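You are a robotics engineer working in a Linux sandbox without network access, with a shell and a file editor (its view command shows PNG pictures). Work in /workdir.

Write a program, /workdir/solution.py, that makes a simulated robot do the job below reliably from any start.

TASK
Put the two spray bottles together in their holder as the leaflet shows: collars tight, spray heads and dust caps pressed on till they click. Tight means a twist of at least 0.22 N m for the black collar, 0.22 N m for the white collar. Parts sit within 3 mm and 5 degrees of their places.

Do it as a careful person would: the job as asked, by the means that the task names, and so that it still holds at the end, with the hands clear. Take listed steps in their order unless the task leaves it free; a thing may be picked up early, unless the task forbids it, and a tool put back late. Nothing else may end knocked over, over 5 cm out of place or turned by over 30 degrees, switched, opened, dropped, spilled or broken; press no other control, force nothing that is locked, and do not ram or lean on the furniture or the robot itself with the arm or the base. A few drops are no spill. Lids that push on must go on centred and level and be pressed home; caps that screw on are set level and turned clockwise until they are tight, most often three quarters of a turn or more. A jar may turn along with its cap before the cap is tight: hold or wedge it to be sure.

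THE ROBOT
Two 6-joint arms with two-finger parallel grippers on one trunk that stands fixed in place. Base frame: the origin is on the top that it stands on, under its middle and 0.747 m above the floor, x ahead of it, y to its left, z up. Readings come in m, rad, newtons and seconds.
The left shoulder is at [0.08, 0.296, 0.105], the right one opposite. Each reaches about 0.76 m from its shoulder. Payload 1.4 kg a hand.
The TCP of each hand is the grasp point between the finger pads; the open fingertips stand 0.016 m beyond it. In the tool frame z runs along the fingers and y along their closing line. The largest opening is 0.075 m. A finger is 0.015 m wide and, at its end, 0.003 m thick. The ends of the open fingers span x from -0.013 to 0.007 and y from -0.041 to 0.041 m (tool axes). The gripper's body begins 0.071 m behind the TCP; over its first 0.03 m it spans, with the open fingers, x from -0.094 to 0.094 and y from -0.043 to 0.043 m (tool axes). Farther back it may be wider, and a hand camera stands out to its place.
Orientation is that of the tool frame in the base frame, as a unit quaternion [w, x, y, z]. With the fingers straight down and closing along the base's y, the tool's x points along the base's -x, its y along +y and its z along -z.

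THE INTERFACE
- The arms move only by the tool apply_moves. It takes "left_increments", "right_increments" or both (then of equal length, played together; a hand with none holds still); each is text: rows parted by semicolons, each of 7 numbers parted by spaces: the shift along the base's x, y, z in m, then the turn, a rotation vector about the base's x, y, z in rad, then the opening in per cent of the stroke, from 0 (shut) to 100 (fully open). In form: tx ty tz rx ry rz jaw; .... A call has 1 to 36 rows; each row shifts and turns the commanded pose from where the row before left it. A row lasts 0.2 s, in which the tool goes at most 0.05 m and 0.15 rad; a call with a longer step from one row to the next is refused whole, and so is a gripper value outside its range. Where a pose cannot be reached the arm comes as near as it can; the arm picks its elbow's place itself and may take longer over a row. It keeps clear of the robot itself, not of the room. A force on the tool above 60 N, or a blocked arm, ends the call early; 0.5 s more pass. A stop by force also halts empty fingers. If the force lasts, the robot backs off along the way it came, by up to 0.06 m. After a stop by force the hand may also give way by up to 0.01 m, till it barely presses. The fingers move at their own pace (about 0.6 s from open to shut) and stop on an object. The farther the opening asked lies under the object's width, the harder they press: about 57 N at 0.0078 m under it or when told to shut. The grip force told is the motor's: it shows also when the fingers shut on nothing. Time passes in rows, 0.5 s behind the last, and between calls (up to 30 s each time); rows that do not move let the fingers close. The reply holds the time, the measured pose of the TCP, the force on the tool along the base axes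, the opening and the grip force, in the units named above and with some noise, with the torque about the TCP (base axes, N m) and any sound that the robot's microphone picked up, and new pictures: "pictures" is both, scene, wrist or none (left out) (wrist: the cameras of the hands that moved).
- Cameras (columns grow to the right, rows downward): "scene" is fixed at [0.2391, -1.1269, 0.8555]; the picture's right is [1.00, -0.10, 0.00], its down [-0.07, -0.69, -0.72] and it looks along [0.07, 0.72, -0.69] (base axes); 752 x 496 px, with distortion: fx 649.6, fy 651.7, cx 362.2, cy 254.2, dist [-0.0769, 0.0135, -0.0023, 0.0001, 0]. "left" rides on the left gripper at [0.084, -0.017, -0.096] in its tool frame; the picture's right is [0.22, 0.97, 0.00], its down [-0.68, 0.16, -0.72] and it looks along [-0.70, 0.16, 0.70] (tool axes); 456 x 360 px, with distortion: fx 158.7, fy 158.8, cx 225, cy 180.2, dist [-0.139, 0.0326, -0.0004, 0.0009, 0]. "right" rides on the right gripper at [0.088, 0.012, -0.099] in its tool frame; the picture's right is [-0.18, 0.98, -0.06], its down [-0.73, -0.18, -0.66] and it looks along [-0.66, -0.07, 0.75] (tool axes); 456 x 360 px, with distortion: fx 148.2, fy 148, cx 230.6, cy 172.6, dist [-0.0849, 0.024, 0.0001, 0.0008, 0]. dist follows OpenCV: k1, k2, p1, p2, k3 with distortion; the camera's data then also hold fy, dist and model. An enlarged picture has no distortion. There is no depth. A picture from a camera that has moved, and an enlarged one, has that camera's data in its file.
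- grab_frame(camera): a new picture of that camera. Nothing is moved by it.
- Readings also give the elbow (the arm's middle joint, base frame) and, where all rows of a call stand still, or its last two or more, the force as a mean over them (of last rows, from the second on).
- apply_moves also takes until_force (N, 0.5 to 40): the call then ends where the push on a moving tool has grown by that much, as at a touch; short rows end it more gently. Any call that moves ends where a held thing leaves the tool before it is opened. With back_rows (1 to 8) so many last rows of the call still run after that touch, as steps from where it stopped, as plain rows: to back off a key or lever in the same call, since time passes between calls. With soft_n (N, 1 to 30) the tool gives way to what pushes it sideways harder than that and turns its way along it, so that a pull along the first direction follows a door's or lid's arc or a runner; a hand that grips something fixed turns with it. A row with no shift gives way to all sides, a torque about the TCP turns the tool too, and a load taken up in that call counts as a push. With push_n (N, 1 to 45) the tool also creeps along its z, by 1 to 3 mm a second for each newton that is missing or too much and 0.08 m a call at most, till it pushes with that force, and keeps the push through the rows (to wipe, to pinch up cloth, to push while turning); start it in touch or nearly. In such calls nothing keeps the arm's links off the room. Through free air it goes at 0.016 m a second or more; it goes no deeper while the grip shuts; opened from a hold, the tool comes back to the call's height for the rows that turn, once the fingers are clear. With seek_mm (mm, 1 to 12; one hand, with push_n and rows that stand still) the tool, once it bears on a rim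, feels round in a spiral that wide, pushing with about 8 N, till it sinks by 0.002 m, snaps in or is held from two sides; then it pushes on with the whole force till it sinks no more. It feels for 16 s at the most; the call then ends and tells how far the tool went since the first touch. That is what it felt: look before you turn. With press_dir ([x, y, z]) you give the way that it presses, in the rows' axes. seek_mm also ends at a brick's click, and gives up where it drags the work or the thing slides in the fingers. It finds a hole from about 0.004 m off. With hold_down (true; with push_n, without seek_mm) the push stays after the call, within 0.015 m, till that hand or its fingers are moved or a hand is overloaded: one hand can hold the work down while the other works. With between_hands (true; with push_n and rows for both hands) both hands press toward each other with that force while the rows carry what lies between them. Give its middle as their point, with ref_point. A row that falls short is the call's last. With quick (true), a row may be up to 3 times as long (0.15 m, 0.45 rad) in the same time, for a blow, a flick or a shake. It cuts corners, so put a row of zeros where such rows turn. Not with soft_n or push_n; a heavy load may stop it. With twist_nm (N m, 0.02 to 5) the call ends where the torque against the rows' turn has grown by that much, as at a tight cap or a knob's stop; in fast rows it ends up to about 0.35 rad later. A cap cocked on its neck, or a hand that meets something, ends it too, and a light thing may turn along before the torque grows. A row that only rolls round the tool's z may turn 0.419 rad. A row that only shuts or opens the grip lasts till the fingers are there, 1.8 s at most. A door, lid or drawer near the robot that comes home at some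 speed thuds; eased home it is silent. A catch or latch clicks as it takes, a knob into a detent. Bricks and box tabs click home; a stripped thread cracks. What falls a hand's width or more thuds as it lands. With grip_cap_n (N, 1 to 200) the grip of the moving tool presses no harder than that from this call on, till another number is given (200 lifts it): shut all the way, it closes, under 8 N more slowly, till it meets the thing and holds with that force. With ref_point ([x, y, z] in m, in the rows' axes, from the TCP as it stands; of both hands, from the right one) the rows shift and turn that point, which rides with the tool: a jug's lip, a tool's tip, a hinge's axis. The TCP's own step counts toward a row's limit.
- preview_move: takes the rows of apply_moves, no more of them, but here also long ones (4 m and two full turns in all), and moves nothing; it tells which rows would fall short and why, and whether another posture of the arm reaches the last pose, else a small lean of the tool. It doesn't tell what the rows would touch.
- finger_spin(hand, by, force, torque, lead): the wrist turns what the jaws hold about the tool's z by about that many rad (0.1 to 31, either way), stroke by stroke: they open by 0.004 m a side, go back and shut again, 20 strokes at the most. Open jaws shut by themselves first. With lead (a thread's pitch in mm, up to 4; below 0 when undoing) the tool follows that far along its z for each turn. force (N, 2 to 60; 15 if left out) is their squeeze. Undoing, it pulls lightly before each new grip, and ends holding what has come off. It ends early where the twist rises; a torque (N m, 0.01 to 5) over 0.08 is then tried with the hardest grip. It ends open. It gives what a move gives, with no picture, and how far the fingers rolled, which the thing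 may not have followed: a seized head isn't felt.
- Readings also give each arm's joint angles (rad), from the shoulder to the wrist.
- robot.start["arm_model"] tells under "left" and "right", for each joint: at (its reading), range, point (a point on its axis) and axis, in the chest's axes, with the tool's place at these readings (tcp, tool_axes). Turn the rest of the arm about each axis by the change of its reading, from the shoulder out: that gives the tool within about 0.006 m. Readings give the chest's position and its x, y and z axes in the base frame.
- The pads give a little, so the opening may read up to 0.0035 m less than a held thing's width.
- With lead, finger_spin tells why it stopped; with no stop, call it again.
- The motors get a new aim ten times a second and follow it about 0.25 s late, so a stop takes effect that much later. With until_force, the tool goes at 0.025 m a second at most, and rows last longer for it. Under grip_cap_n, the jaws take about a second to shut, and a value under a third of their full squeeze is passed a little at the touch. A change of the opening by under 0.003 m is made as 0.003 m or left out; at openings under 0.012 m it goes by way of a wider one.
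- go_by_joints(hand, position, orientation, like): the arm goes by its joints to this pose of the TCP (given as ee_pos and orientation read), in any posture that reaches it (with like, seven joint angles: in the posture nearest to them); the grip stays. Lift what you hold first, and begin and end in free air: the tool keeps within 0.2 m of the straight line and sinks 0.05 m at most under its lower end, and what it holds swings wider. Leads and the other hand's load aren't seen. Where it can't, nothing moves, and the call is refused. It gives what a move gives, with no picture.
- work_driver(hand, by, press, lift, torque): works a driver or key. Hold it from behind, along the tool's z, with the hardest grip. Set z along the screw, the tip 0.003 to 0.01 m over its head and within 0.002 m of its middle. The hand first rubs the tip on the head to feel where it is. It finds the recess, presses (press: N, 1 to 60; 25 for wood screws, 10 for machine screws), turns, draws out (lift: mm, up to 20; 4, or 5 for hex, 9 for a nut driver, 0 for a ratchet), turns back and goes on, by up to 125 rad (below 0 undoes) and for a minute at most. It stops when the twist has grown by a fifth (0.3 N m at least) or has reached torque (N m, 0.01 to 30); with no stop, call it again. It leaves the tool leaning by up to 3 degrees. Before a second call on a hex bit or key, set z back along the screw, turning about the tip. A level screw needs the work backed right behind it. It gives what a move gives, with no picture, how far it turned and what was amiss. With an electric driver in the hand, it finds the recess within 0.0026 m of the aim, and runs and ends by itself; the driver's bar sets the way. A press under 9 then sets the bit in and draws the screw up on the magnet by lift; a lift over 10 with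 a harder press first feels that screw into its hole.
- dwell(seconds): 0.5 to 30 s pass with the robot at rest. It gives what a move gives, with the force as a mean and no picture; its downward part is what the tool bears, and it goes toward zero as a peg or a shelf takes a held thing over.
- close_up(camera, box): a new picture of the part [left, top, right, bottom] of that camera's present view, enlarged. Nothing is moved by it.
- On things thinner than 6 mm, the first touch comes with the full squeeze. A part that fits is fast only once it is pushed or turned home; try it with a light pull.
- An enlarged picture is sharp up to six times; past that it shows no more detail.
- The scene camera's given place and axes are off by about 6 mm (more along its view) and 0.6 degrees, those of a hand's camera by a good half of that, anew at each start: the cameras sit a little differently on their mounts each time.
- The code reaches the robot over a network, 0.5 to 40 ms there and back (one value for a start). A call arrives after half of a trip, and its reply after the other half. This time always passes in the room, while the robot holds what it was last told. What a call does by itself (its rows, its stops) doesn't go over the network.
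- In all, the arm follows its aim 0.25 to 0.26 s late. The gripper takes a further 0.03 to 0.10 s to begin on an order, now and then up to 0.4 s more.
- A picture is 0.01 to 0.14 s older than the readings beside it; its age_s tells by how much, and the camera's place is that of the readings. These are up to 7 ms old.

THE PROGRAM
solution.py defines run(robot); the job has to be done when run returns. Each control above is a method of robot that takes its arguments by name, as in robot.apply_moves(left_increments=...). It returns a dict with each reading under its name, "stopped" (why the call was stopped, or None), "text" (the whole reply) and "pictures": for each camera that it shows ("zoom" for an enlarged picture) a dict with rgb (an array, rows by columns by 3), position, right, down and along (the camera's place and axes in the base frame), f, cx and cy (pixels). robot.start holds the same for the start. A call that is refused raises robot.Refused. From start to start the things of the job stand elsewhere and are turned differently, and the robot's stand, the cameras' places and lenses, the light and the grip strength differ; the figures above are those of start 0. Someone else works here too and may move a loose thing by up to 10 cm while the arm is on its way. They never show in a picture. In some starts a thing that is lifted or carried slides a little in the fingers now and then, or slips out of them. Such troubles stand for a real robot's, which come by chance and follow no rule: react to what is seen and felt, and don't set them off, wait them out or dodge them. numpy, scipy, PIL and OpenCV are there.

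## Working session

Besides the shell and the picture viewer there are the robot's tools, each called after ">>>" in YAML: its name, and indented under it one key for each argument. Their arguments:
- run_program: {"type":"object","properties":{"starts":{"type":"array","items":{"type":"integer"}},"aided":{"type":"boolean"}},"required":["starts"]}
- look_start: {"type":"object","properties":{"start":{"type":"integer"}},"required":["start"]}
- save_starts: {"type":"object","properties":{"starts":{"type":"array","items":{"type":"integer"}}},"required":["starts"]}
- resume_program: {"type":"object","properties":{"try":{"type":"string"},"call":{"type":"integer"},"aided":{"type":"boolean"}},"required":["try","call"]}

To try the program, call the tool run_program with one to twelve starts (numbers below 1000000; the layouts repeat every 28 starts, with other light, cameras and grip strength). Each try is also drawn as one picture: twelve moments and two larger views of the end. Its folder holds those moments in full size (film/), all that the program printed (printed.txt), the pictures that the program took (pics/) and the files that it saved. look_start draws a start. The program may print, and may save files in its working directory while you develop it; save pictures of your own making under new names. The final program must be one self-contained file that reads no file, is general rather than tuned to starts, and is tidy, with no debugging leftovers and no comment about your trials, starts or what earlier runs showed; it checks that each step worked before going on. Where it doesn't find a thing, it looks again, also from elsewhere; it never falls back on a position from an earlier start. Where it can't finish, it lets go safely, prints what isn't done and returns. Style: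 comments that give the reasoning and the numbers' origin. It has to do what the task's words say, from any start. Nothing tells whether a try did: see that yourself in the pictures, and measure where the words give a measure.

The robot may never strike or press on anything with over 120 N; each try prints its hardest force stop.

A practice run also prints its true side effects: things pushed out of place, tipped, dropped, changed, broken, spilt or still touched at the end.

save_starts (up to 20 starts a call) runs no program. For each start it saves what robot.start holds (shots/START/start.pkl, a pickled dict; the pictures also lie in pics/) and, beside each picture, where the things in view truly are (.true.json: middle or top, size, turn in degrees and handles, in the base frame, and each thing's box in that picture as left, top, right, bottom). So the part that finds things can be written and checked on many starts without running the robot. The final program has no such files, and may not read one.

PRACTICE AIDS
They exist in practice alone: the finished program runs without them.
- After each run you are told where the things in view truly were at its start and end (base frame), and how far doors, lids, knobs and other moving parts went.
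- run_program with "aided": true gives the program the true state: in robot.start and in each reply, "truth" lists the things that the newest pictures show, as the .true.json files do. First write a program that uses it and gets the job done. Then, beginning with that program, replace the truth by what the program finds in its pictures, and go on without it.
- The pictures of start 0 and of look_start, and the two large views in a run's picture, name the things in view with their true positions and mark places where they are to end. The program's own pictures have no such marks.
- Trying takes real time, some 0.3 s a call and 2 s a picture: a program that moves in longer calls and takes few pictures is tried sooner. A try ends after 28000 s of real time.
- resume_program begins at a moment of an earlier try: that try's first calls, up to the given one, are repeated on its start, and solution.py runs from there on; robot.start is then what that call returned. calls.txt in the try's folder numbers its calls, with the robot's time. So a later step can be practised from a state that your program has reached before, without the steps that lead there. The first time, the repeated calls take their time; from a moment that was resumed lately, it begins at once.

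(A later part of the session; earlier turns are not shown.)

```bash
cd /workdir && cat src/70_planner.py
```

```text
# ---------------------------------------------------------------------------------------------
# Keeping clear. The arm is a set of spheres (x, y, z, radius in mm), sized from pictures of it.
# ---------------------------------------------------------------------------------------------

FINGER_BALLS = np.array([(6, 1, 14.5, 1.5), (-5, 1, 14.5, 1.5), (5, 2, 3, 2.5), (-13, 2, 3, 2.5), (4, 4, -12, 4),
                         (-10, 4, -12, 4), (-25, 4, -12, 4), (1, 8, -29, 7), (-17, 8, -29, 7), (-35, 8, -29, 7),
                         (-2, 12, -45, 10), (-25, 12, -45, 10), (-48, 12, -45, 10), (-3, 20, -62, 14),
                         (-32, 20, -62, 14), (-62, 18, -62, 14), (-90, 18, -64, 13)]) * MM
FINGERTIPS = [side * len(FINGER_BALLS) + ball for side in (0, 1) for ball in range(4)]
BODY_BALLS = np.array([(x, y, -85, 17) for x in (-5, -45, -85) for y in (-33, 0, 33)] + [(-85, 0, -108, 18)]
                      + [(-44, 0, z, 33) for z in (-115, -150, -185)]) * MM
WRIST_BALLS = np.array([(55, 0, -74, 42), (40, 0, -35, 38), (0, 0, 0, 48)]) * MM
FOREARM_BALLS = np.array([(0, 0, 0, 55), (50, 0, 50, 48), (100, 0, 60, 38), (150, 0, 60, 38), (200, 0, 60, 38)]) * MM
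UPPER_ARM_BALLS = np.array([(0, 0, 130, 40), (0, 0, 170, 40), (0, 0, 210, 40)]) * MM
MAST_BALLS = np.array([(-140 * s, 0, 110 + 410 * s, 26) for s in np.linspace(0, 1, 16)]
                      + [(-140, 0, 560, 28), (-115, 0, 640, 75)]) * MM
GRIPPER_BODY = hull(box_corners((-0.1, 0.012), (-0.075, 0.075), (-0.2, -0.045)))
GRIPPER_SHADE = hull(box_corners((-0.1, 0.018), (-0.065, 0.065), (-0.2, 0.02)))    # with the open fingers and a border
CEILING = 0.68       # a shelf hangs over the table a little above the mast's head
ELBOW_BACK = -1.25   # rad; how far the shoulder may lean back, for work right at the arm's foot


def own_gaps(F, centres, radii):
    """For an arm's frames and spheres: the gaps of the hand's to the shoulder, the upper arm and the near half of the forearm."""
    rods = [(F[1], [0, -0.015, 0], [0, 0.015, 0], 0.046), (F[1], [0, 0, 0.04], [0, 0, UPPER_ARM], 0.04),
            (F[2], [0.05, 0, 0.06], [0.18, 0, 0.06], 0.035)]
    return np.min([rod_distance(centres[0], carry(frame, [a]), carry(frame, [b])) - radius for frame, a, b, radius in rods], 0) - radii[0]


class Room:
    """What the arms must keep clear of."""

    def __init__(self):
        mast = Turned(1, [(0, 0, 0), (50, 0, 0), (50, 100, 0), (0, 100, 0)], [(50, 0, 45), (40, 45, 100)], 9)
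        self.things, self.arms = [Thing("mast", mast, np.eye(4))], []
        self.unseen = 0.3    # things not yet found may stand this high; the leaflet is the tallest
        self.inside, self.walls = np.zeros((0, 2)), None

    def widen(self, centres, radius=0.0):
        """Take discs as lying inside the room. Walls are straight, so none cuts their convex hull."""
        rims = np.reshape(centres, (-1, 1, 3)) + np.reshape(radius, (-1, 1, 1)) * heading(np.arange(12) * math.pi / 6)
        outline = ConvexHull(np.vstack([self.inside, rims.reshape(-1, 3)[:, :2]]))
        self.inside, self.walls = outline.points[outline.vertices], outline.equations

    def placed(self, but=()):
        return [thing for thing in self.things if thing.pose is not None and thing not in but]

    def gaps(self, points, ignore=()):
        """Distance of points (a list of them) from the things and arms, counted up to 0.15 m."""
        gap = np.full(len(points), 0.15)
        groups = [(centres, radii + 0.012)    # the robot keeps its arms apart by a margin of its own
                  for arm in self.arms if arm not in ignore for centres, radii in zip(*arm.balls(arm.joints, arm.opening)[1:])]
        for centres, radii in groups + [(MAST_BALLS[:, :3], MAST_BALLS[:, 3])]:
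            middle = centres.mean(0)
            near = np.flatnonzero(cdist(points, [middle])[:, 0] < gap + (norm(centres - middle) + radii).max())
            gap[near] = np.minimum(gap[near], (cdist(points[near], centres) - radii).min(1))
        for thing in self.placed(ignore):
            size = norm(thing.shape.corners - thing.shape.middle).max()
            near = np.flatnonzero(cdist(points, [thing.middle])[:, 0] < gap + size)
            gap[near] = np.minimum(gap[near], thing.shape.distance(carry(inverse(thing.pose), points[near])))
        return gap

    def locate(self, picture, eye, own=None):
        """Note in a picture where it was taken from, and what the arms hide in it."""
        balls = MAST_BALLS
        for arm in self.arms:
            _, centres, radii = arm.balls(arm.joints, arm.opening)
            skip = 2 * (arm is own)
            balls = np.vstack([balls, np.column_stack([np.vstack(centres[skip:]), np.concatenate(radii[skip:])])])
        balls = np.column_stack([carry(inverse(eye), balls[:, :3]), balls[:, 3]])
        picture.eye, picture.balls = eye, balls[norm(balls[:, :3]) > 1.3 * balls[:, 3]]    # the mast's head may be the eye
        return picture

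    def in_sight(self, thing, point, eyes):
        """From which of the camera poses nothing else stands before this point of the thing."""
        return ~hidden(eyes[:, :3, 3], point, [moved_hull(h, other.pose) for other in self.placed([thing]) for h in other.shape.hulls])

    def blockers(self, picture, but=(), grow=-0.5 * MM):
        to_camera = inverse(picture.eye)
        return [moved_hull(h, to_camera @ thing.pose, grow) for thing in self.placed(but) for h in thing.shape.hulls]


class Arm(Hand):
    """A hand that knows the room round it."""

    def __init__(self, robot, side, room):
        super().__init__(robot, side)
        self.room, self.random, self.table_warmths = room, np.random.default_rng(0), []
        self.mishaps = np.zeros((0, 6))    # the postures in which something has gone wrong
        foot = Thing(side + " foot", Blocks(1, [(80, 206, 0, 22, 0), (72, 72, 22, 145, 0)], [], 50), upright(self.links.foot))
        _, centres, radii = self.balls(self.joints, self.opening)
        room.widen(np.vstack(centres), np.concatenate(radii))
        room.widen(carry(foot.pose, foot.shape.corners))
        room.things.append(foot)
        room.arms.append(self)

    def masks(self):
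        return [moved_hull(h, inverse(self.calibration.mount), 0.5 * MM) for h in Fingers(self.opening).hulls + [GRIPPER_BODY]]

    def framed(self, picture):
        calibration = self.calibration
        # The camera's axes are told to a digit more than the tool's quaternion.
        fine = self.links.joints(pose((picture.told @ inverse(calibration.told_mount))[:3, :3], self.read[:3, 3]))
        if np.abs(fine - self.q).max() < 0.02:
            self.q = fine
        picture.masks = self.masks()
        if self.table_warmths:
            picture.table_warmth = np.median(self.table_warmths)
        return self.room.locate(picture, self.tool @ calibration.mount, self)

    def glance(self):
        return self.framed(Picture(self.robot.grab_frame(camera=self.side)["pictures"][self.side]))

    def look(self, points):
        """A close-up of points in the table frame, or None if they are out of view."""
        picture = close_up(self.robot, self.side, self.whole, carry(inverse(self.tool @ self.calibration.mount), points))
        return picture and self.framed(picture)

    def tool_balls(self, opening, load):
        fingers = FINGER_BALLS + [0, opening / 2, 0, 0]
        mount = self.calibration.mount
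        camera = mount[:3, 3] - 0.013 * mount[:3, 2]
        stalk = [(*(camera + share * (np.array([-0.02, 0, -0.125]) - camera)), 0.01) for share in (0.3, 0.6)]
        return np.vstack([fingers, fingers * [1, -1, 1, 1], BODY_BALLS, [(*camera, 0.02)], stalk, *load])

    def balls(self, q, opening, load=()):
        """For true joint angles: the links' frames, and centres and radii of the spheres, the hand's first."""
        F = [self.calibration.stand @ frame for frame in self.links.frames(q)]
        groups = [(F[5], self.tool_balls(opening, load)), (F[3], WRIST_BALLS), (F[2], FOREARM_BALLS), (F[1], UPPER_ARM_BALLS)]
        return F, [carry(frame, balls[:, :3]) for frame, balls in groups], [balls[:, 3] for _, balls in groups]

    def ball_gaps(self, q, opening, load=(), ignore=()):
        """For true joint angles: the gap of each sphere."""
        F, centres, radii = self.balls(q, opening, load)
        points, room = np.concatenate(centres, -2), self.room
        gap = room.gaps(points.reshape(-1, 3), [self, *ignore]).reshape(points.shape[:-1])
        gap = np.minimum(gap, points[..., 2] - room.unseen * (norm(points[..., :2] - self.links.foot[:2]) > 0.13))
        gap = np.minimum(gap, CEILING - points[..., 2])
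        # The room's known outline is no wall itself, so the usual margin is not kept from it.
        gap = np.minimum(gap, 0.03 - (points[..., :2] @ room.walls[:, :2].T + room.walls[:, 2]).max(-1)) - np.concatenate(radii)
        # The arm's own links are known far better than the room, so gaps to them count threefold.
        hand = gap[..., :len(radii[0])]
        hand[:] = np.minimum(hand, 3 * own_gaps(F, centres, radii))
        return gap

    def slack(self, q):
        """The room that the joints have left at true angles q (rad). A nearly straight elbow leaves none for corrections."""
        posture = np.minimum(q[..., 1] - ELBOW_BACK, 0.4 * (q[..., 2] - 0.44))
        return np.minimum(self.links.slack(self.calibration.reading(q)), np.nan_to_num(posture))

    def leeway(self, q):
        """About how far the tool can be turned (rad). With the wrist bent far aside, a small turn takes much of the slack."""
        return self.slack(q) * np.nan_to_num(np.sin(q[..., 4]))

    def strength(self, tools, point):
        """How hard (N) the tool can push down from each pose; the robot takes no aim that the arm could not get to."""
        q = self.calibration.joints(tools)
        gives = np.arange(6, HARDEST_PRESS + 1, 6)[:, None, None] * (self.bearing_down(tools, 1, point) - q)
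        able = (self.slack(q + gives) > 0) & (np.abs(gives).max(-1) < MOST_GIVE)
        able &= own_gaps(*self.balls(q + gives, 0.01)).min(-1) > -0.005    # the spheres are that much too large
        return 6 * able.cumprod(0).sum(0)

    def route(self, start, goal, opening, load, margin):
        """Waypoints (true joint angles) between which the joints may move evenly, or None."""
        ends, random = np.array([start, goal]), self.random
        end_gaps = self.ball_gaps(ends, opening, load)

        def advance(a, b):
            """How far the arm gets from a towards b, and whether that is all the way."""
            way = np.linspace(a, b, 3 + int(np.abs(b - a).max() / 0.03))
            # Next to either end a sphere may be as close as it is there; the demand grows on the way.
            away = np.abs(way[1:, None] - ends).max(-1)
            needed = np.minimum((end_gaps - MM + 1.2 * margin * away[..., None]).min(1), margin)
            clear = (self.ball_gaps(way[1:], opening, load) > needed).all(-1)
            return (b, True) if clear.all() else (way[int(0.8 * clear.argmin())], False)

        def search():
            """Grow a tree of ways from each end until they meet."""
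            trees = [[[start]], [[goal]]]
            for number in range(400):
                spread = random.uniform(0.1, min(0.3 + 0.01 * number, 1))
                target = (start + random.beta(0.6, 0.6) * (goal - start)
                          + spread * (random.normal(size=6) * [0.7, 0.7, 0.7, 0.7, 0.4, 0.7] - [0, 0.5, 0.3, 0, 0, 0]))
                if self.slack(target) < 0.02:
                    continue
                for tree in trees[::1 if number % 2 else -1]:
                    nearest = min(tree, key=lambda way: norm(way[-1] - target))
                    target, met = advance(nearest[-1], target)
                    tree.append(nearest + [target])
                if met:
                    return trees[0][-1] + trees[1][-1][-2::-1]
            return None

        if advance(start, goal)[1]:
            return [start, goal]
        ways = [way for way in (search(), search(), search()) if way]
        if not ways:
            return None
        way = min(ways, key=lambda way: norm(np.diff(way, axis=0)).sum())
        for _ in range(25):
            i, j = np.sort(random.choice(len(way) - 1, 2, replace=False))
            a, b = (way[k] + random.uniform() * (way[k + 1] - way[k]) for k in (i, j))
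            if advance(a, b)[1]:
                way = way[:i + 1] + [a, b] + way[j + 1:]
        return way

    def timed(self, waypoints, speed):
        """Joint angles row by row: speed (m/s) at the tool at most, eased at both ends."""
        fine = np.vstack([np.linspace(a, b, 40) for a, b in zip(waypoints, waypoints[1:])])
        tools = self.links.tool(fine)
        steps = between(tools[:-1], tools[1:])
        rows = np.max([norm(steps[:, :3]) / (speed * ROW_SECONDS), norm(steps[:, 3:]) / 0.14,
                       np.abs(np.diff(fine, axis=0)).max(1) / 0.16], 0)
        clock = np.concatenate([[0], np.cumsum(rows + 1e-9)])
        pace = np.array([0.3, 0.7] + [1.0] * max(math.ceil(clock[-1] - 2), 0) + [0.7, 0.3])
        return np.column_stack([np.interp(np.cumsum(pace) / pace.sum() * clock[-1], clock, joint) for joint in fine.T])

    def sweep(self, waypoints, speed):
        if (np.abs(between(self.aim, self.read)) > 2 * MOST_BIAS).any():    # in free air the tool should be at its aim
            self.renew_aim()
        self.follow(self.timed(waypoints, speed))

    def try_travel(self, goals, load=(), speed=0.2):
        """Go to the first of a few goals (true joint angles) to which there is a clear way; False if none."""
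        for margin in (0.025, 0.012):
            for goal in goals[:3]:
                way = self.route(self.joints, goal, max(self.opening, self.asked_opening), load, margin)
                if way:
                    trace("margin", margin) if margin < 0.02 else None
                    self.sweep(way, speed)
                    return True
        return False

    def travel(self, goal, load=(), speed=0.2):
        if not (self.slack(goal) > 0 and self.try_travel([goal], load, speed)):
            raise Trouble(f"there is no clear way for the {self.side} arm")

    def rise(self, height):
        """Take the TCP straight up, which needs no map. The tool tips outward as far as the wrist demands."""
        T, tips = self.tool, np.linspace(0, 1.2, 61)
        tipped = rot(np.outer(tips, heading(self.joints[0] - math.pi / 2))) @ T[:3, :3]

        def way_up(aside):
            way = []
            for step in [aside / 2 + UP * 0.002] + [aside + UP * up for up in np.arange(0.005, max(height - T[2, 3], 0) + 0.03, 0.02)]:
                q = self.calibration.joints(pose(tipped, T[:3, 3] + step))
                way += list(q[(self.slack(q) > 0.02) & (tips >= step[2])][:1])
            return way

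        def clearance(way, ignore=()):
            _, centres, radii = self.balls(np.array(way), self.opening)
            gaps = self.room.gaps(centres[0].reshape(-1, 3), [self, *ignore]).reshape(len(way), -1) - radii[0]
            return gaps.min(1)

        # The leaflet overhangs, so a hand right beside it steps aside first.
        asides = [np.zeros(3)] + [far * heading(k * math.pi / 4) for far in (0.015, 0.03) for k in range(8)]
        ways = list(filter(None, map(way_up, asides)))
        if not ways:
            raise Trouble(f"the {self.side} hand cannot go up")
        if clearance(ways[0], [thing for thing in self.room.things if thing.kind != "leaflet"]).min() < 0.03:
            ways.sort(key=lambda way: np.exp(-clearance(way) / 0.005).mean())
        self.sweep([self.joints] + ways[0], 0.12)

    def viewpoints(self, target, near, far, margin=0.02):
        """True joint angles from which the camera sees the target beyond the fingertips, and its poses there."""
        draws = []
        while len(draws) < 20 and sum(len(q) for q, _ in draws) < 15:
            draws.append(self.draw_viewpoints(target, near, far, margin))
        return [np.concatenate(column) for column in zip(*draws)]

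    def draw_viewpoints(self, target, near, far, margin):
        bearing = math.atan2(*(target - self.links.foot)[1::-1])
        # Any way that the hand can be turned, with the target anywhere in the picture.
        turns = self.links.tool(self.random.uniform([bearing - 1.4, 0, 0.8, 0.6, 0.6, -2], [bearing + 1.4, 0, 3.3, 0.6, 2.55, 2], (4000, 6)))
        away = self.random.uniform(near, far, len(turns))
        local = self.whole.rays(self.random.uniform(45, self.whole.size - 45, (len(turns), 2))) * away[:, None]
        tools = pose(turns[:, :3, :3], target) @ upright(-carry(self.calibration.mount, local))
        q, eyes = self.calibration.joints(tools), tools @ self.calibration.mount
        good = (eyes[:, 2, 3] - target[2] > 0.5 * away) & (local[:, 2] > 0.57 * away) & (self.slack(q) > 0.05)
        good &= (q[:, 1] > -0.7) & (np.abs(q[:, 4] - math.pi / 2) < 1)
        good = np.flatnonzero(good & ~hidden(local, np.zeros(3), [moved_hull(GRIPPER_SHADE, inverse(self.calibration.mount))]))[:600]
        good = good[self.ball_gaps(q[good], self.opening).min(-1) > margin]
        return q[good], eyes[good]
```

```bash
cd /workdir && cat src/86_seating.py src/84_grasping.py
```

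```text
# ---------------------------------------------------------------------------------------------
# Putting parts onto their seats, and pressing heads and caps home.
# ---------------------------------------------------------------------------------------------

# How far above the bottle's bottom each part's origin ends, and the collar's where its thread begins.
RISES = {"pump": 0.0903, "collar": 0.087, "head": 0.1078, "cap": 0.094}
LEAD = 0.003 / (2 * math.pi)    # of the thread, per rad
THREAD = 15.0                   # rad from its beginning to tight
# A part that is held up by less than this has gone in: about half way to the rim on which it would stand otherwise.
GONE_IN = {"bottle": 0.004, "pump": 0.004, "collar": 0.0018, "head": 0.008, "cap": 0.0032}
# Where to try, in steps of the parts' play: along the camera's view, in which it errs most, and across.
PECKS = 0.0011 * np.array([(0, 0), (-1, 0), (1, 0), (2, 0), (0, 1), (0, -1), (-2, 0), (0, 0), (3, 0), (-3, 0),
                           (-1.4, 1), (1.4, -1), (-1.4, -1), (1.4, 1)])
PRESSING_POINT = np.array([0.004, 0, 0.015])    # where the shut fingertips bear, in the tool frame


class Seating(Handling):
    def rise(self, kit, kind):
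        return (RISES[kind] - (kind == "collar") * kit.turned * LEAD) * self.scale

    def seat(self, kit, kind):
        return upright(kit.socket if kind == "bottle" else kit["bottle"].pose[:3, 3] + UP * self.rise(kit, kind))

    def is_seated(self, kit, kind):
        """Look whether a part is on its seat. It counts as gone only if close views from both sides do not show it."""
        part = kit[kind]
        part.pose = self.seat(kit, kind)
        for side in (None, self.holder.pose[:3, 1], -self.holder.pose[:3, 1]):
            if side is not None and not self.come_close(part, side) or self.measure(part, 0.005, 0.002):
                return True
        self.lose(part)
        return False

    def take_aim(self, kit):
        """Measure the held part and what it goes onto from one posture, so that the arm's errors cancel."""
        part, bottle, pump = self.held, kit["bottle"], kit["pump"]
        seen = {part: self.measure_held() or part.kind == "cap"}    # a clear cap hardly shows against a light wall
        if part is not bottle:
            seen[bottle] = self.measure(bottle, 0.005)
        # By the third try both have been looked at from elsewhere, and it is this view that is poor.
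        if not all(seen.values()) and self.tries[part] < 3:
            raise Trouble(f"the {min(seen, key=seen.get).name} is not seen where it should be")
        point = self.seat(kit, part.kind)[:3, 3]
        if part.kind == "collar" and pump.pose is not None and self.measure(pump, 0.004):
            point[:2] += 0.6 * (pump.pose[:2, 3] - point[:2])    # its flange may stand out over the neck
        return point

    def pinpoint(self, kit):
        """How far what the held head or cap goes over stands off the bottle's axis; it has play, and the bottle may lean."""
        arm, for_head = self.worker, self.held.kind == "head"
        shape, place = self.shapes["stem" if for_head else "collar"], self.seat(kit, "pump" if for_head else "collar")
        picture = arm.look(surround(shape, place, 0.008))
        if picture is None:
            return np.zeros(3)
        to_camera, blockers = inverse(picture.eye), self.blockers(picture, kit["bottle"])
        fit = best_fit(Fit([(picture, shape, blockers)], lambda x: [to_camera @ shifted(place, x)], [0.001] * 3, (picture.eye @ T - place)[:3, 3])
                       for _, T in likely_places(picture, shape, [to_camera @ place], blockers, 0.004))
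        trace("pinpoint", fit, fit and fit.x * 1e3)
        return fit.x * [1, 1, 0] if fit and fit.score > 0.25 and fit.share > 0.3 else np.zeros(3)

    def has_caught(self, kit, lift):
        """Raise the held part from where it has landed, and see whether the bottle comes along."""
        bottle = kit["bottle"]
        self.worker.settle(shifted(self.landing, UP * lift), 0.002)
        _, fits = self.sighting(bottle, [bottle.pose, shifted(bottle.pose, UP * lift)], 0.006, 0.002)
        fit = best_fit(filter(None, fits))
        if fit and fit.pose[2, 3] - bottle.pose[2, 3] < 0.4 * lift:
            self.landing = None
        trace("caught", self.landing is not None)
        return self.landing is not None

    def push_head(self, kit):
        """A head fits too closely to drop over the stem, so it is pushed. Returns whether the stem has taken it."""
        arm, point = self.worker, carry(self.grip, self.held.shape.middle)
        arm.grip(0, grip_cap_n=50)
        arm.press(point, HARDEST_PRESS)
        self.landing = arm.tool
        if not arm.clicked:
            self.measure_held()
            if not self.has_caught(kit, 0.008):    # half the socket's depth, so the bottle stays in it
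                return False
            arm.settle(self.landing, 0.002)
        return True

    def bring_to_seat(self, kit):
        kind = self.held.kind
        try:
            return self.bring([self.seat(kit, kind)], HOLDS[kind].lift, fasten=True)
        except Trouble:
            if kind != "bottle":
                raise
        # A bottle that has turned between the pads may go in leaning, for its socket has play and it rights itself.
        return self.bring(pose(rot(0.06 * heading(BEARINGS[::3])), kit.socket), HOLDS[kind].lift)

    def insert(self, kit):
        """Take the held part down onto its seat. Where it lands on a rim, it is lifted and tried a little aside."""
        arm, part, place = self.worker, self.held, self.bring_to_seat(kit)
        height = lift = HOLDS[part.kind].lift
        place[:3, 3], arm.clicked = self.take_aim(kit), False
        if part.kind == "pump":    # once its tube is in, the neck is seen from much nearer
            height = 0.026 + arm.descend(shifted(place, UP * 0.026) @ inverse(self.grip), lift - 0.026)
            place[:3, 3] = self.take_aim(kit)
        along = unit((place[:3, 3] - (arm.tool @ arm.calibration.mount)[:3, 3]) * [1, 1, 0])
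        for number, aside in enumerate(PECKS @ [along, np.cross(UP, along)]):
            if part.kind in ("head", "cap"):
                place[:3, 3] = self.seat(kit, part.kind)[:3, 3] + self.pinpoint(kit)
            far = 3 if height > 0.05 else 1    # the end of a pump's tube swings wider
            left = arm.descend(shifted(place, far * aside) @ inverse(self.grip), height)
            self.landing = arm.tool if part.kind in ("collar", "head") and left < 0.009 else None
            if part.kind != "pump" or left > 0.01:    # too little shows of a pump in its bottle
                self.measure_held()
            trace("LEFT", part.name, left * 1e3, (self.held_pose - place)[:3, 3] * 1e3, aside * 1e3, arm.clicked)
            left = self.held_pose[2, 3] - place[2, 3]
            if arm.clicked or left < GONE_IN[part.kind] * (1 + number / 20):
                self.landing = arm.tool
                if part.kind != "head" or arm.clicked or self.push_head(kit):
                    return place
            height = left + 0.004
            arm.pursue(shifted(arm.tool, UP * (place[2, 3] + height - self.held_pose[2, 3])))
        raise Trouble(f"the {part.name} does not go in")

    def pressing_pose(self, part, top):
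        """The arm, and its tool pose, that can best push down on the top of a part with the shut fingertips."""
        tilts = np.arange(5, 70, 5) * DEG
        turns = (SPINS[:, None, :3, :3] @ about(1, -tilts) @ FINGERS_DOWN).reshape(-1, 3, 3)
        tools = pose(turns, top) @ upright(-PRESSING_POINT)
        choices = []
        for arm in self.room.arms:
            q, loaded = arm.calibration.joints(tools), arm.bearing_down(tools, HARDEST_PRESS, PRESSING_POINT)
            # The less of the push the soft wrist has to bear, the truer it is. Strength counts more with each try.
            cost = self.awkwardness(arm, part, tools, 0, 0.02, 0.5) + 3 * norm(loaded - q) + (arm is not self.worker)
            cost = np.nan_to_num(cost + self.presses[part] * (HARDEST_PRESS - arm.strength(tools, PRESSING_POINT)) / 30, nan=np.inf, posinf=np.inf)
            choices.append((cost.min(), arm, tools[cost.argmin()]))
        cost, arm, T = min(choices, key=lambda choice: choice[0])
        trace("pressing", cost, arm.side, arm.calibration.joints(T), T[:3, 2])
        if not np.isfinite(cost):
            raise Trouble(f"neither arm can press on the {part.name}")
        return arm, T

    def press_with_tips(self, kit, part):
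        arm, T = self.pressing_pose(part, carry(self.seat(kit, part.kind), UP * part.shape.top))
        self.employ(arm)
        arm.asked_opening, arm.clicked = 0.0, False
        arm.travel(arm.calibration.joints(shifted(T, UP * 0.02)))
        before = self.seat(kit, part.kind)
        self.measure(kit["bottle"], 0.005)
        # A cap that has withstood two presses is probably cocked, so further ones go round its top.
        aside = 0.004 * heading(2.1 * self.presses[part]) * (part.kind == "cap" and self.presses[part] > 2)
        T = shifted(T, (self.seat(kit, part.kind) - before)[:3, 3] + aside)
        # Feel for it first: a push into thin air would be a lunge. What it covers stands 6 mm lower.
        height = arm.descend(shifted(T, -UP * 0.004), 0.016)
        trace("touch", height * 1e3 - 4)
        felt = height > 0.0015 and arm.press(PRESSING_POINT, HARDEST_PRESS)
        arm.pursue(shifted(T, UP * 0.02))
        if not (felt or arm.clicked or self.is_seated(kit, part.kind)):
            raise Trouble(f"the {part.name} has not stayed on")

    def press_home(self, kit, part):
        """Press on a head or cap that sits on its seat but has not clicked."""
        self.presses[part] += 1
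        if part.kind == "cap" or self.presses[part] % 4 == 0:
            self.press_with_tips(kit, part)
        else:    # under the fingertips a head may cock and spring off; between the pads it stays straight
            self.seize_in_place(part, shifted(self.seat(kit, "head"), UP * 0.005))
            if not self.push_head(kit):
                self.insert(kit)
            self.release()
        if not self.worker.clicked:
            raise Trouble(f"the {part.name} has not clicked")


# ---------------------------------------------------------------------------------------------
# Choosing grasps. The parts are round, so the tool may stand at any bearing about their axis, but
# its tilt to that axis stays as it was picked. Where no one grasp suits both a part's resting
# place and its seat, the part is set down in between, and the other arm may take it on from there.
# ---------------------------------------------------------------------------------------------

# height: where on its axis a part is held. floor: how low on it the fingertips may come. width: its
# thickness there. squeeze: N. lift: how far above its seat it is clear of what it goes into or over.
Hold = namedtuple("Hold", "height floor width squeeze lift")
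HOLDS = {"bottle": Hold(0.048, 0.030, 0.0436, 35, 0.026), "pump": Hold(0.0098, 0.0028, 0.0118, 20, 0.089),
         "collar": Hold(0.0072, 0.0, 0.0276, 25, 0.032), "head": Hold(0.0083, 0.0, 0.0144, 20, 0.013),
         "cap": Hold(0.019, 0.005, 0.0249, 20, 0.033)}
Grasp = namedtuple("Grasp", "tool width cost")    # tool: its pose in the part's frame
Pick = namedtuple("Pick", "arm grasp turned opening goal")
FINGERTIP = 0.016    # beyond the TCP
PADS = upright([0, 0, 0.009])    # where they touch a part, in the tool frame
BEARINGS = np.arange(0, 360, 10) * DEG
SPINS = upright([0, 0, 0], BEARINGS)
HOP_COST = 1.0       # for each pick
FAR_ARM_COST = 3.0   # for the arm that stands farther from the holder
TURN_COSTS = (8, 5, 2, 0.7, 0.4, 0.2, 0)    # by the steps of bearing through which a collar can be screwed on at first


def grasps_of(part, scale):
    """All grasps of a part, as one Grasp of arrays. Deep ones from straight above, across the axis, cost least."""
    hold, shape, found = HOLDS[part.kind], part.shape, []
    for past, cost in ((0.008, 0), (0.0055, 0.15), (0.0035, 0.6)):    # how far the fingertips reach past the axis
        for tilt in np.arange(-175, 181, 5) * DEG:
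            R, height = about(1, -tilt) @ FINGERS_DOWN, hold.height + 0.0022 * math.cos(tilt)
            if height - past * math.cos(tilt) - 0.0065 * abs(math.sin(tilt)) > hold.floor:    # the tips are 13 mm wide
                found.append((pose(R, UP * height - R[:, 2] * (FINGERTIP - past)), hold.width, cost + 0.5 * abs(tilt)))
        if is_small(part):
            for R in about(0, [math.pi / 2, -math.pi / 2]) @ FINGERS_DOWN:    # end to end, only to shift it
                found.append((pose(R, shape.middle - R[:, 2] * (FINGERTIP - past)), shape.top / scale, cost + 1.5))
    return Grasp(*(np.array(column) for column in zip(*found)))


def lies(place):
    return bool(abs(place[2, 2]) < 0.7)


def drawn_back(arm, T, distance):
    """Tool poses moved away from the work, half along the fingers and half upward.

    Far out the tool also tips outward a little, since the arm may have no length to spare.
    """
    outward = (T[..., :3, 3] - arm.links.foot) * [1, 1, 0]
    tip = np.cross(unit(outward), UP) * (1.5 * distance * (norm(outward) > 0.3))[..., None]
    return pose(rot(tip) @ T[..., :3, :3], T[..., :3, 3] + distance * unit(UP - T[..., :3, 2]))


class Grasping(Search):
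    held = None     # the part in the worker's hand
    grip = None     # its pose in the tool frame
    width = None    # its thickness between the pads
    landing = None  # the tool's pose when that part met its seat, for as long as it may have caught there

    def standoff(self, part):
        """From how far the fingers come at a part, so that they start clear of it."""
        height = (inverse(self.grip) @ PADS)[2, 3] if part is self.held else HOLDS[part.kind].height
        return part.shape.top - height + 0.022

    def awkwardness(self, arm, part, tools, opening, lift, care):
        """A cost for each tool pose and the way to and from it; infinite where the arm cannot do that.

        lift: how far the tool must be able to go straight up. care: 1 for the full margins.
        """
        # The fingers come from above, and a part on the table leaves no room for one finger much below the other.
        cost = np.where((np.abs(tools[:, 2, 1]) < 0.55) & (tools[:, 2, 2] < 0.05), 8 * tools[:, 2, 1] ** 2, np.inf)
        ignore = [part] + [self.worker] * (arm is not self.worker)    # the worker would make room first
        for station in range(3 if lift else 2):
            left = np.flatnonzero(np.isfinite(cost))
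            if not len(left):
                break
            T = tools[left]
            q = arm.calibration.joints([T, drawn_back(arm, T, self.standoff(part)), shifted(T, UP * lift)][station])
            slack = arm.slack(q)
            cost[left] += np.where(slack > 0.04 * care, np.maximum(0.25 - slack, 0), np.inf)
            left, q = left[slack > 0.04 * care], q[slack > 0.04 * care]
            gaps = arm.ball_gaps(q, opening, ignore=ignore)
            gaps[:, FINGERTIPS] += 0.0025    # they have to come close to what the part rests on
            strain = 0.04 * np.abs(q[:, 5]) + 0.15 * (q[:, 4] - math.pi / 2) ** 2 + 12 * norm(np.maximum(0.015 - gaps, 0))
            strain += 0.4 * np.exp(-(cdist(q, arm.mishaps) / 0.5) ** 2).sum(1)    # so that the next try is another one
            cost[left] += np.where(gaps.min(-1) > 0.004 * care, strain, np.inf)
        left = np.flatnonzero(np.isfinite(cost))
        for share in (0.4, 0.55, 0.7):    # of the camera's line of sight, which should be clear as well
            cost[left] += 25 * np.maximum(0.015 - self.room.gaps(carry(tools[left], share * arm.calibration.mount[:3, 3]), [arm, *ignore]), 0)
        return cost

    def options(self, arm, part, grasps, place, play=0.011, lift=0.0, fasten=False, care=1.0, spins=SPINS):
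        """For each grasp of a part at that place: the least cost, and the place as turned about its axis for it.

        play: by how much the jaws are wider than the part. fasten: whether it is to be screwed or pushed on there.
        """
        turned = place @ spins
        tools, cost = turned @ grasps.tool[:, None], np.zeros((len(grasps.tool), len(spins)))
        for width in np.unique(grasps.width):
            rows = grasps.width == width
            cost[rows] = self.awkwardness(arm, part, tools[rows].reshape(-1, 4, 4), width + play, lift, care).reshape(-1, len(spins))
        if fasten and part.kind == "head" and np.isfinite(cost).any():
            cost[np.isfinite(cost)] += (HARDEST_PRESS - arm.strength(tools[np.isfinite(cost)], PADS[:3, 3])) / 15
        if fasten and part.kind == "collar":
            ahead = [np.roll(cost, step, 1) for step in range(len(TURN_COSTS))]
            cost = np.min([np.mean(ahead[:steps + 1], 0) + extra for steps, extra in enumerate(TURN_COSTS)], 0)
        return cost.min(1), turned[cost.argmin(1)]

    def ways_to_pick(self, arm, part, grasps):
        """For each grasp: its cost, the part's pose once the jaws have shut, and their play before."""
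        centre, lift = carry(part.pose, UP * HOLDS[part.kind].height), HOLDS[part.kind].lift * self.sunk(part)
        # Where room is short the jaws open less, or meet a small lying part askew: it swivels as they close.
        skews = np.array([0, 0] + [-10, 10, -20, 20] * (lies(part.pose) and is_small(part))) * DEG
        plays = np.append(0.012, 0.006 + 0.02 * np.abs(skews[1:]))
        places = upright(centre, skews) @ shifted(part.pose, -centre)
        costs, turned = (np.array(c) for c in zip(*[self.options(arm, part, grasps, place, play, lift)
                                                    for place, play in zip(places, plays)]))
        costs[1:] += 0.5 + 4 * np.abs(skews[1:, None])
        best = costs.argmin(0)
        return costs.min(0), turned[best, np.arange(len(best))], plays[best]

    def sunk(self, part):
        """Whether a part stands in or over something, so that it has to come off straight up."""
        return not lies(part.pose) and part.pose[2, 2] > 0 and part.pose[2, 3] > 0.005

    def free_places(self, part, count, lean):
        """Poses in which the part could be let go, leaning by up to that much, from which it drops onto a face."""
        # Between things that stand on the table there is table.
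        corners = np.array(self.on_table + [self.holder.middle] + [arm.links.foot for arm in self.room.arms] * 2) * [1, 1, 0]
        spots = self.random.dirichlet(np.full(len(corners), 0.15), 600) @ corners
        gaps = self.room.gaps(spots + UP * 0.005, [part, *self.room.arms])
        spots = spots[np.argsort(-np.minimum(gaps, 0.07), kind="stable")[:count]]
        faces = ALL_FACES[part.kind][:2] + ["side"]
        return [self.random.choice(resting_poses(part.shape, spot, faces[n % len(faces)], self.random.uniform(-0.7, 1) * lean))
                for n, spot in enumerate(spots)]

    def plan(self, part, seat, fasten=True):
        """The next pick on a part's way to its seat. Its goal is a place to set it down, or None for the seat.

        Returns None if the fingers cannot get round the part where it is.
        """
        grasps, arms, places = grasps_of(part, self.scale), self.arms_by_distance(self.holder.middle), []
        picks = [self.ways_to_pick(arm, part, grasps) for arm in arms]
        if not np.isfinite([pick[0] for pick in picks]).any():
            return None
        # By place (where it is, its seat, then free places), arm and grasp.
        costs = [[pick[0] for pick in picks],
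                 np.array([self.options(arm, part, grasps, seat, lift=HOLDS[part.kind].lift, fasten=fasten)[0] for arm in arms])]
        if part.kind == "head":    # only from 5 degrees back to 25 forward does the camera aim it well
            tilts = np.arctan2(grasps.tool[:, 0, 2], -grasps.tool[:, 2, 2])
            costs[1] += np.clip(np.abs(tilts / DEG - 10) - 15, 0, 25) / 5
        extra = HOP_COST + grasps.cost + [[0], [FAR_ARM_COST]]
        for more, lean, good_enough in ((0, 0, 4), (18, 0, 7), (24, 0, np.inf), (48, 0.4, np.inf)):
            for place in self.free_places(part, more, lean):    # as a last resort it is let go askew and 8 mm up
                places.append(shifted(place, UP * 0.02 * lean))
                costs.append([self.options(arm, part, grasps, places[-1], care=1.2, spins=SPINS[::3])[0] for arm in arms])
            table = np.array(costs)
            hops = np.array([(row + table + extra).min((1, 2)) for row in table])
            onward = np.where(np.arange(len(hops)) == 1, 0, np.inf)
            for _ in range(3):
                onward = np.minimum(onward, (hops + onward).min(1))
            goal = (hops[0] + onward).argmin()
            if (hops[0] + onward)[goal] < good_enough:
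                who, how = np.unravel_index((table[0] + table[goal] + extra).argmin(), extra.shape)
                grasp = Grasp(*(column[how] for column in grasps))
                trace("plan " + part.name, arms[who].side, "goal", goal, "tilt %.0f" % (math.atan2(grasp.tool[0, 2], -grasp.tool[2, 2]) / DEG), "w", grasp.width,
                      "costs", np.array([table[0, who, how], table[goal, who, how], grasp.cost, onward[goal]]), "play", picks[who][2][how])
                return Pick(arms[who], grasp, inverse(part.pose) @ picks[who][1][how], grasp.width + picks[who][2][how],
                            None if goal == 1 else places[goal - 2])
        raise Trouble(f"no grasp takes the {part.name} to its place")
```

```bash
cd /workdir && cat src/90_assembly.py src/88_screwing.py
```

```text
# ---------------------------------------------------------------------------------------------
# The job: the leaflet's steps in their order, each for both bottles, and each checked.
# ---------------------------------------------------------------------------------------------

STEPS = ("bottle", "pump", "collar", "head", "cap")
MOST_TRIES = 8    # for one part


class Assembly(Screwing):
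    def __init__(self, robot):
        super().__init__(robot)
        self.done, self.tries, self.presses = set(), Counter(), Counter()

    def fit(self, kit, kind):
        part = kit[kind]
        if self.held not in (part, None):
            self.free_hand()
        if kind == "collar":
            self.start_thread(kit)
            return self.tighten(kit)
        self.worker.clicked = False
        if not kit.lies_under(part.pose):    # one that was left on its seat may only lack the press
            if part is not self.held:
                self.fetch(part, self.seat(kit, kind))
            place = self.insert(kit)
            self.release()
            part.pose = place
        if not is_small(part):
            return self.is_seated(kit, kind)
        if not self.worker.clicked:
            self.press_home(kit, part)
        return True

    def back_out(self):
        """After trouble, take the held part clear of its seat. Returns whether it is still in the hand and free."""
        arm, part = self.worker, self.held
        kit, part.pose = self.kit_of(part), None
        arm.grip(0)
        if not kit.lies_under(self.held_pose):
            return arm.opening > 0.003
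        # Over a socket, fingers that have lost their part may have shut on what stands there.
        if not self.grips_it():
            return False
        if is_small(part) and self.landing is not None:    # it might take the bottle along
            arm.pursue(self.landing)
            return False
        short = self.seat(kit, part.kind)[2, 3] + HOLDS[part.kind].lift - self.held_pose[2, 3]
        clear = shifted(arm.tool, UP * max(short, 0))
        arm.pursue(clear)
        with suppress(Trouble):    # and higher if it can, for a stretched arm stays short of its aim
            arm.pursue(shifted(clear, UP * 0.018))
        return True

    def free_hand(self):
        """Leave the worker empty and raised. What it still holds is set down, not dropped."""
        arm, part = self.worker, self.held
        with suppress(Trouble):
            if part and self.back_out():
                self.set_down(self.free_places(part, 30, 0.3))
        if self.held:
            kit, part.pose, self.held = self.kit_of(part), self.held_pose, None
            arm.relax()
            arm.grip(self.width + 0.008)
            if kit.lies_under(part.pose):
                part.pose = self.seat(kit, part.kind)
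            else:
                self.lose(part)
        arm.rise(0.14)

    def review(self):
        """See whether the bottles, and the pumps that nothing covers yet, are still in their places."""
        for kit in self.kits:
            bare = not kit.turned and not kit.lies_under(kit["collar"].pose)
            for part in [kit["bottle"]] + [kit["pump"]] * bare:
                if part in self.done and not (kit["bottle"] in self.done and self.is_seated(kit, part.kind)):
                    self.done.discard(part)
                    self.lose(part)
            for part in filter(is_small, kit.values()):
                if kit["bottle"] not in self.done and part not in self.done and kit.lies_under(part.pose):
                    self.lose(part)

    def map_tops(self):
        """Heads and caps that are fast go where their bottles go."""
        for kit in self.kits:
            for part in {kit["head"], kit["cap"]} & self.done:
                part.pose = self.seat(kit, part.kind) if kit["bottle"] in self.done else None

    def recover(self):
        """A part that is still well in the hand gets a second go. Otherwise take a fresh look at things."""
        self.worker.mishaps = np.vstack([self.worker.mishaps, self.worker.joints])
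        if not (self.held and self.tries[self.held] < 2 and self.back_out() and self.grips_it() and self.measure_held()):
            self.free_hand()
            self.review()

    def next_step(self):
        """The first one that is not done. Those of a kit end at a part that has been given up."""
        first = [(kit, kind) for kit in self.kits for kind in [kind for kind in STEPS if kit[kind] not in self.done][:1]]
        return min(((kit, kind) for kit, kind in first if self.tries[kit[kind]] < MOST_TRIES),
                   key=lambda step: STEPS.index(step[1]), default=None)

    def prepare(self):
        self.find_holder()
        self.calibrate_worker()
        self.park(self.helper)
        self.sight_fingers(self.helper)
        self.take_stock()

    def assemble(self):
        while step := self.next_step():
            kit, kind = step
            self.tries[kit[kind]] += 1
            self.map_tops()
            trace_step(self, kit, kind)
            try:
                if self.fit(kit, kind):
                    self.done.add(kit[kind])
                    self.tries[kit[kind]] -= 1
                    self.worker.mishaps = self.worker.mishaps[:0]
                if not self.next_step():
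                    self.review()
            except (Trouble, self.robot.Refused) as trouble:
                print(f"{kit[kind].name}: {trouble}")
                trace("TROUBLE", tru(kit[kind].name))
                with suppress(Trouble, self.robot.Refused):
                    self.recover()


def run(robot):
    job = Assembly(robot)
    try:
        job.prepare()
        job.assemble()
    except (Trouble, robot.Refused) as trouble:
        print(f"Cannot go on: {trouble}")
    with suppress(Trouble, robot.Refused):
        job.free_hand()
        job.worker.rise(0.22)
    undone = [name for names in KITS for name in names if name not in {part.name for part in job.done}]
    print("Not done: " + ", ".join(undone) if undone else "Both spray bottles are together.")


# ---------------------------------------------------------------------------------------------
# Screwing a collar tight. A bottle turns freely in its socket, and the other arm cannot reach it
# there. So the worker starts the thread and lifts the bottle by its collar; between the arms the
# helper takes it from below and turns it, and the worker puts it back.
# ---------------------------------------------------------------------------------------------

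TIGHT = 0.22           # N m, from the task
OVERLAP = 0.026        # how far the helper's fingertips reach up the bottle
HELPER_STANDOFF = 0.07
ROLL = 1.3             # rad to either side of the roll joint's middle, which has 2.06


def firmest(twists):
    """The greatest twist that two readings in a row bear out."""
    return max([(a + b) / 2 for a, b in zip(twists, twists[1:])], default=0.0)


def tight_enough(twists):
    """Half as much again as is asked; or 0.9 rad past snug, for by then the collar only turns between the pads."""
    return firmest(twists) > 1.5 * TIGHT or len(twists) > 18


class Screwing(Seating):
    def turn_on(self, kit):
        """Turn the held collar clockwise as far as the arm can. A push of 10 N keeps the bottle from turning along."""
        arm, point, turns = self.worker, carry(self.grip, UP * HOLDS["collar"].height), BEARINGS[:13]
        centre = carry(arm.tool, point)
        tools = upright(centre - np.outer(turns, UP * LEAD), -turns) @ shifted(arm.tool, -centre)
        able = np.isfinite(self.awkwardness(arm, self.held, tools, self.width + 0.008, HOLDS["bottle"].lift, 0.1).cumsum())
        if able.sum() < 2:
            raise Trouble(f"the arm has no room to turn the {self.held.name}")
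        trace("thread", able.sum())
        tools = tools[able]
        stations = [(tools[0], 3), (tools[0], 7)] + [(T, 10) for T in (tools[0], *tools, tools[-1])] + [(tools[-1], 5), (tools[-1], 0)]
        arm.follow(np.array([arm.bearing_down(T, force, point) for T, force in stations]))
        kit.turned = turns[able][-1]

    def lift_by_collar(self, kit):
        """Raise the held collar. If the bottle comes along, it counts as the held part from then on."""
        bottle = kit["bottle"]
        self.worker.grip(0, grip_cap_n=200)
        self.landing = self.worker.tool
        if not self.has_caught(kit, HOLDS["bottle"].lift):
            kit.turned, bottle.shape = 0.0, self.shapes["bottle"]
            return False
        self.measure_held()
        self.held, self.grip = bottle, self.grip @ upright(-UP * self.rise(kit, "collar"))
        self.landing = bottle.pose = kit["pump"].pose = None
        self.done.discard(bottle)
        self.note_turn(kit, DEG)
        return True

    def note_turn(self, kit, angle):
        """The held bottle has been screwed that much farther into its collar."""
        before = self.rise(kit, "collar")
        kit.turned = min(kit.turned + angle, THREAD)
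        self.grip = self.grip @ upright(UP * (before - self.rise(kit, "collar")))
        self.held.shape = closed_bottle(self.scale, self.rise(kit, "collar") / self.scale / MM)

    def start_thread(self, kit):
        """Get the bottle to hang from its collar in the worker's hand."""
        collar = kit["collar"]
        if collar is not self.held and (kit.turned or kit.lies_under(collar.pose) and self.is_seated(kit, "collar")):
            self.seize_in_place(collar, self.seat(kit, "collar"))
            if self.lift_by_collar(kit):
                return
        elif collar is not self.held:
            self.fetch(collar, self.seat(kit, "collar"))
        for _ in range(3):
            self.insert(kit)
            self.turn_on(kit)
            if self.lift_by_collar(kit):
                return
        raise Trouble(f"the {collar.name} does not take the thread")

    def helper_poses(self, bottle, rolls, standoff=0.0):
        """The helper's tool on the axis of a bottle at that pose, for angles of its roll joint."""
        T = bottle @ upright(UP * (OVERLAP - FINGERTIP - standoff))
        level = unit(np.cross(UP, T[..., :3, 2]))
        return pose(np.stack([np.cross(level, T[..., :3, 2]), level, T[..., :3, 2]], -1), T[..., :3, 3]) @ upright([0, 0, 0], rolls)

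    def meeting_cost(self, places):
        """For poses of the held bottle: low is good, as is room for both arms. Above 10 if they cannot meet there."""
        worker, helper = self.worker, self.helper
        stations = [(worker, places @ inverse(self.grip), self.load())]
        stations += [(helper, self.helper_poses(places, roll, standoff), ())
                     for roll, standoff in ((0, HELPER_STANDOFF), (0, 0), (ROLL / 2, 0), (-ROLL / 2, 0), (ROLL, 0), (-ROLL, 0))]
        joints = [arm.calibration.joints(tools) for arm, tools, _ in stations]
        # The helper needs more than the worker, as it may be uncalibrated; but it can do without the ends of its roll.
        leeways = np.array([arm.leeway(q) for (arm, _, _), q in zip(stations, joints)]).T - [0.03, 0.06, 0.06, 0.06, 0.06, 0, 0]
        spare, gap = leeways.min(1), np.full(len(places), -0.2)
        able = np.flatnonzero(spare > 0)[:1500]
        gap[able] = np.min([arm.ball_gaps(q[able], STROKE, load, [worker]).min(-1)
                            for (arm, _, load), q in zip(stations, joints)], 0) - 0.025
        return np.where(gap > 0, 2 * places[:, 2, 3], 10) + 4 * np.maximum(0.2 - spare, 0) + 12 * np.maximum(0.025 - gap, 0)

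    def present(self):
        """Hold the bottle out, about level, between the arms."""
        def places(choices):
            """A choice: x, y, z, then the axis' bearing and slope, and the turn about it."""
            return pose(about(2, choices[:, 3]) @ about(1, choices[:, 4]) @ about(2, choices[:, 5]), choices[:, :3])

        arm = self.worker
        towards = math.copysign(math.pi / 2, arm.links.foot[1])
        found = [cheapest(lambda choices: self.meeting_cost(places(choices)), [0.13, -0.15, low, towards - 0.5, 1.15, -math.pi],
                          [0.41, 0.15, high, towards + 0.5, 2.0, math.pi], 7000, self.random)
                 for low, high in ((0.12, 0.28), (0.28, 0.5))]    # beside the leaflet, or over it
        best, costs = min(found, key=lambda pair: pair[1][0])
        trace("present", costs[[0, -1]], best[0])
        goals = arm.calibration.joints(places(best) @ inverse(self.grip))[costs < 10]
        if not arm.try_travel(goals[::10], self.load(), 0.15):
            raise Trouble("there is no room for the hands to meet")
        # The bottle's weight bends the soft wrist farther than the helper can follow, so aim as far the other way.
        arm.follow((arm.joints + 2 * (arm.links.joints(arm.aim) - arm.q))[None])
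        trace("held out", self.held_pose[:3, 3], math.acos(self.held_pose[2, 2]), self.meeting_cost(self.held_pose[None]))

    def sight_presented(self, guess, reach):
        """Where the helper's camera sees the bottle. Its readings are off, but by the same wherever it goes nearby."""
        shape, picture = self.held.shape, self.helper.look(surround(self.held.shape, guess, reach))
        if picture is None:
            raise Trouble(f"the {self.helper.side} camera does not face the {self.held.name}")
        expected = inverse(picture.eye) @ guess
        middle = carry(expected, shape.middle)
        guesses = [pose(expected[:3, :3] @ rot([a, b, 0]), middle) @ upright(-shape.middle) for a in (-3 * reach, 0, 3 * reach) for b in (-3 * reach, 0, 3 * reach)]
        fit = best_fit(Fit([(picture, shape, [])], lambda x: [nudged(T, x)], [reach] * 3 + [4 * reach] * 3, reaches=(14, 10, 7, 4, 2.5))
                       for _, T in likely_places(picture, shape, guesses, [], reach, 4))
        trace("presented", fit, fit and between(guess, picture.eye @ fit.poses[0]) * 1e3)
        if not fit or fit.score < 0.25:
            raise Trouble(f"the {self.helper.side} camera does not see the {self.held.name}")
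        return picture.eye @ fit.poses[0]

    def roll_range(self, seen):
        """From and to which roll the helper can follow the bottle's axis."""
        rolls = np.linspace(-ROLL, ROLL, 21)
        rolls = rolls[self.helper.leeway(self.helper.calibration.joints(self.helper_poses(seen, rolls))) > 0.05]
        if len(rolls) < 6:
            raise Trouble(f"the {self.helper.side} hand has no room to turn the {self.held.name}")
        return rolls[0], rolls[-1]

    def roll_helper(self, seen, start, end):
        helper = self.helper
        rolls = np.linspace(start, end, 2 + int(abs(end - start) / 0.13))
        helper.follow(np.array([helper.joints_for(T) for T in self.helper_poses(seen, rolls)]))

    def stroke(self, seen, start, end, twists):
        """Turn the bottle from one roll of the helper to another, or until it is tight. Returns the roll at the end.

        twists gathers the readings from the moment that the collar is snug; the thread alone takes 0.05 N m.
        """
        worker, helper, roll = self.worker, self.helper, start
        while roll < end - 0.03 and not tight_enough(twists):
            roll = min(roll + (0.05 if twists else 0.26), end)
            reply = helper.line(nudged(self.helper_poses(seen, roll, (start - roll) * LEAD), helper.bias))
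            worker.note(reply)
            if reply["stopped"]:
                raise Trouble(f"the turn was stopped ({reply['stopped']})")
            # Friction adds to the driving arm's reading what it takes from the other's, so the mean is fair.
            twist = (worker.torque @ self.grip[:3, 2] - helper.torque[2]) / 2
            trace("twist", roll, twist, worker.torque @ self.grip[:3, 2], worker.force, worker.opening * 1e3)
            if max(twists[-4:] + [twist]) > 0.13:
                twists.append(twist)
            elif firmest(twists) < TIGHT:
                twists.clear()
        return roll

    def tighten(self, kit):
        """With the helper, screw the held bottle into its collar; True if it has got tight."""
        helper, bottle, twists, roll = self.helper, self.held, [], 0.0
        self.present()
        self.measure_held()
        bottle.pose = seen = self.held_pose    # on the map for as long as the helper has to keep clear of it
        was_held_at = carry(self.grip, UP * self.rise(kit, "collar"))
        helper.asked_opening = STROKE
        helper.travel(helper.calibration.joints(self.helper_poses(seen, 0, HELPER_STANDOFF)))
        way_in = [helper.joints]
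        try:
            for reach, standoff in ((0.04, 0.045), (0.012, 0)):
                seen = self.sight_presented(seen, reach)
                helper.settle(self.helper_poses(seen, 0, standoff), 0.002)
                way_in.append(helper.joints)
            for _ in range(10):
                start, end = self.roll_range(seen)
                self.roll_helper(seen, roll, start)
                roll, seen = start, self.sight_presented(seen, 0.008)
                helper.settle(self.helper_poses(seen, roll), 0.0012)
                helper.grip(0, grip_cap_n=200)
                roll = self.stroke(seen, start, end, twists)
                self.note_turn(kit, THREAD if firmest(twists) > TIGHT else roll - start)
                helper.grip(STROKE)
                self.measure_held()
                # A collar that has crept far between the pads had better be put back and taken anew.
                if tight_enough(twists) or norm(carry(self.grip, UP * self.rise(kit, "collar")) - was_held_at) > 0.006:
                    break
        finally:
            helper.grip(STROKE)
            with suppress(Trouble):
                if roll:
                    self.roll_helper(seen, roll, 0)
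            helper.sweep([helper.joints, *way_in[::-1]], 0.08)
            self.park(helper)
            bottle.pose = None
        print(f"{kit['collar'].name}: turned with {firmest(twists):.2f} N m")
        return firmest(twists) > TIGHT + 0.03    # the readings' noise
```

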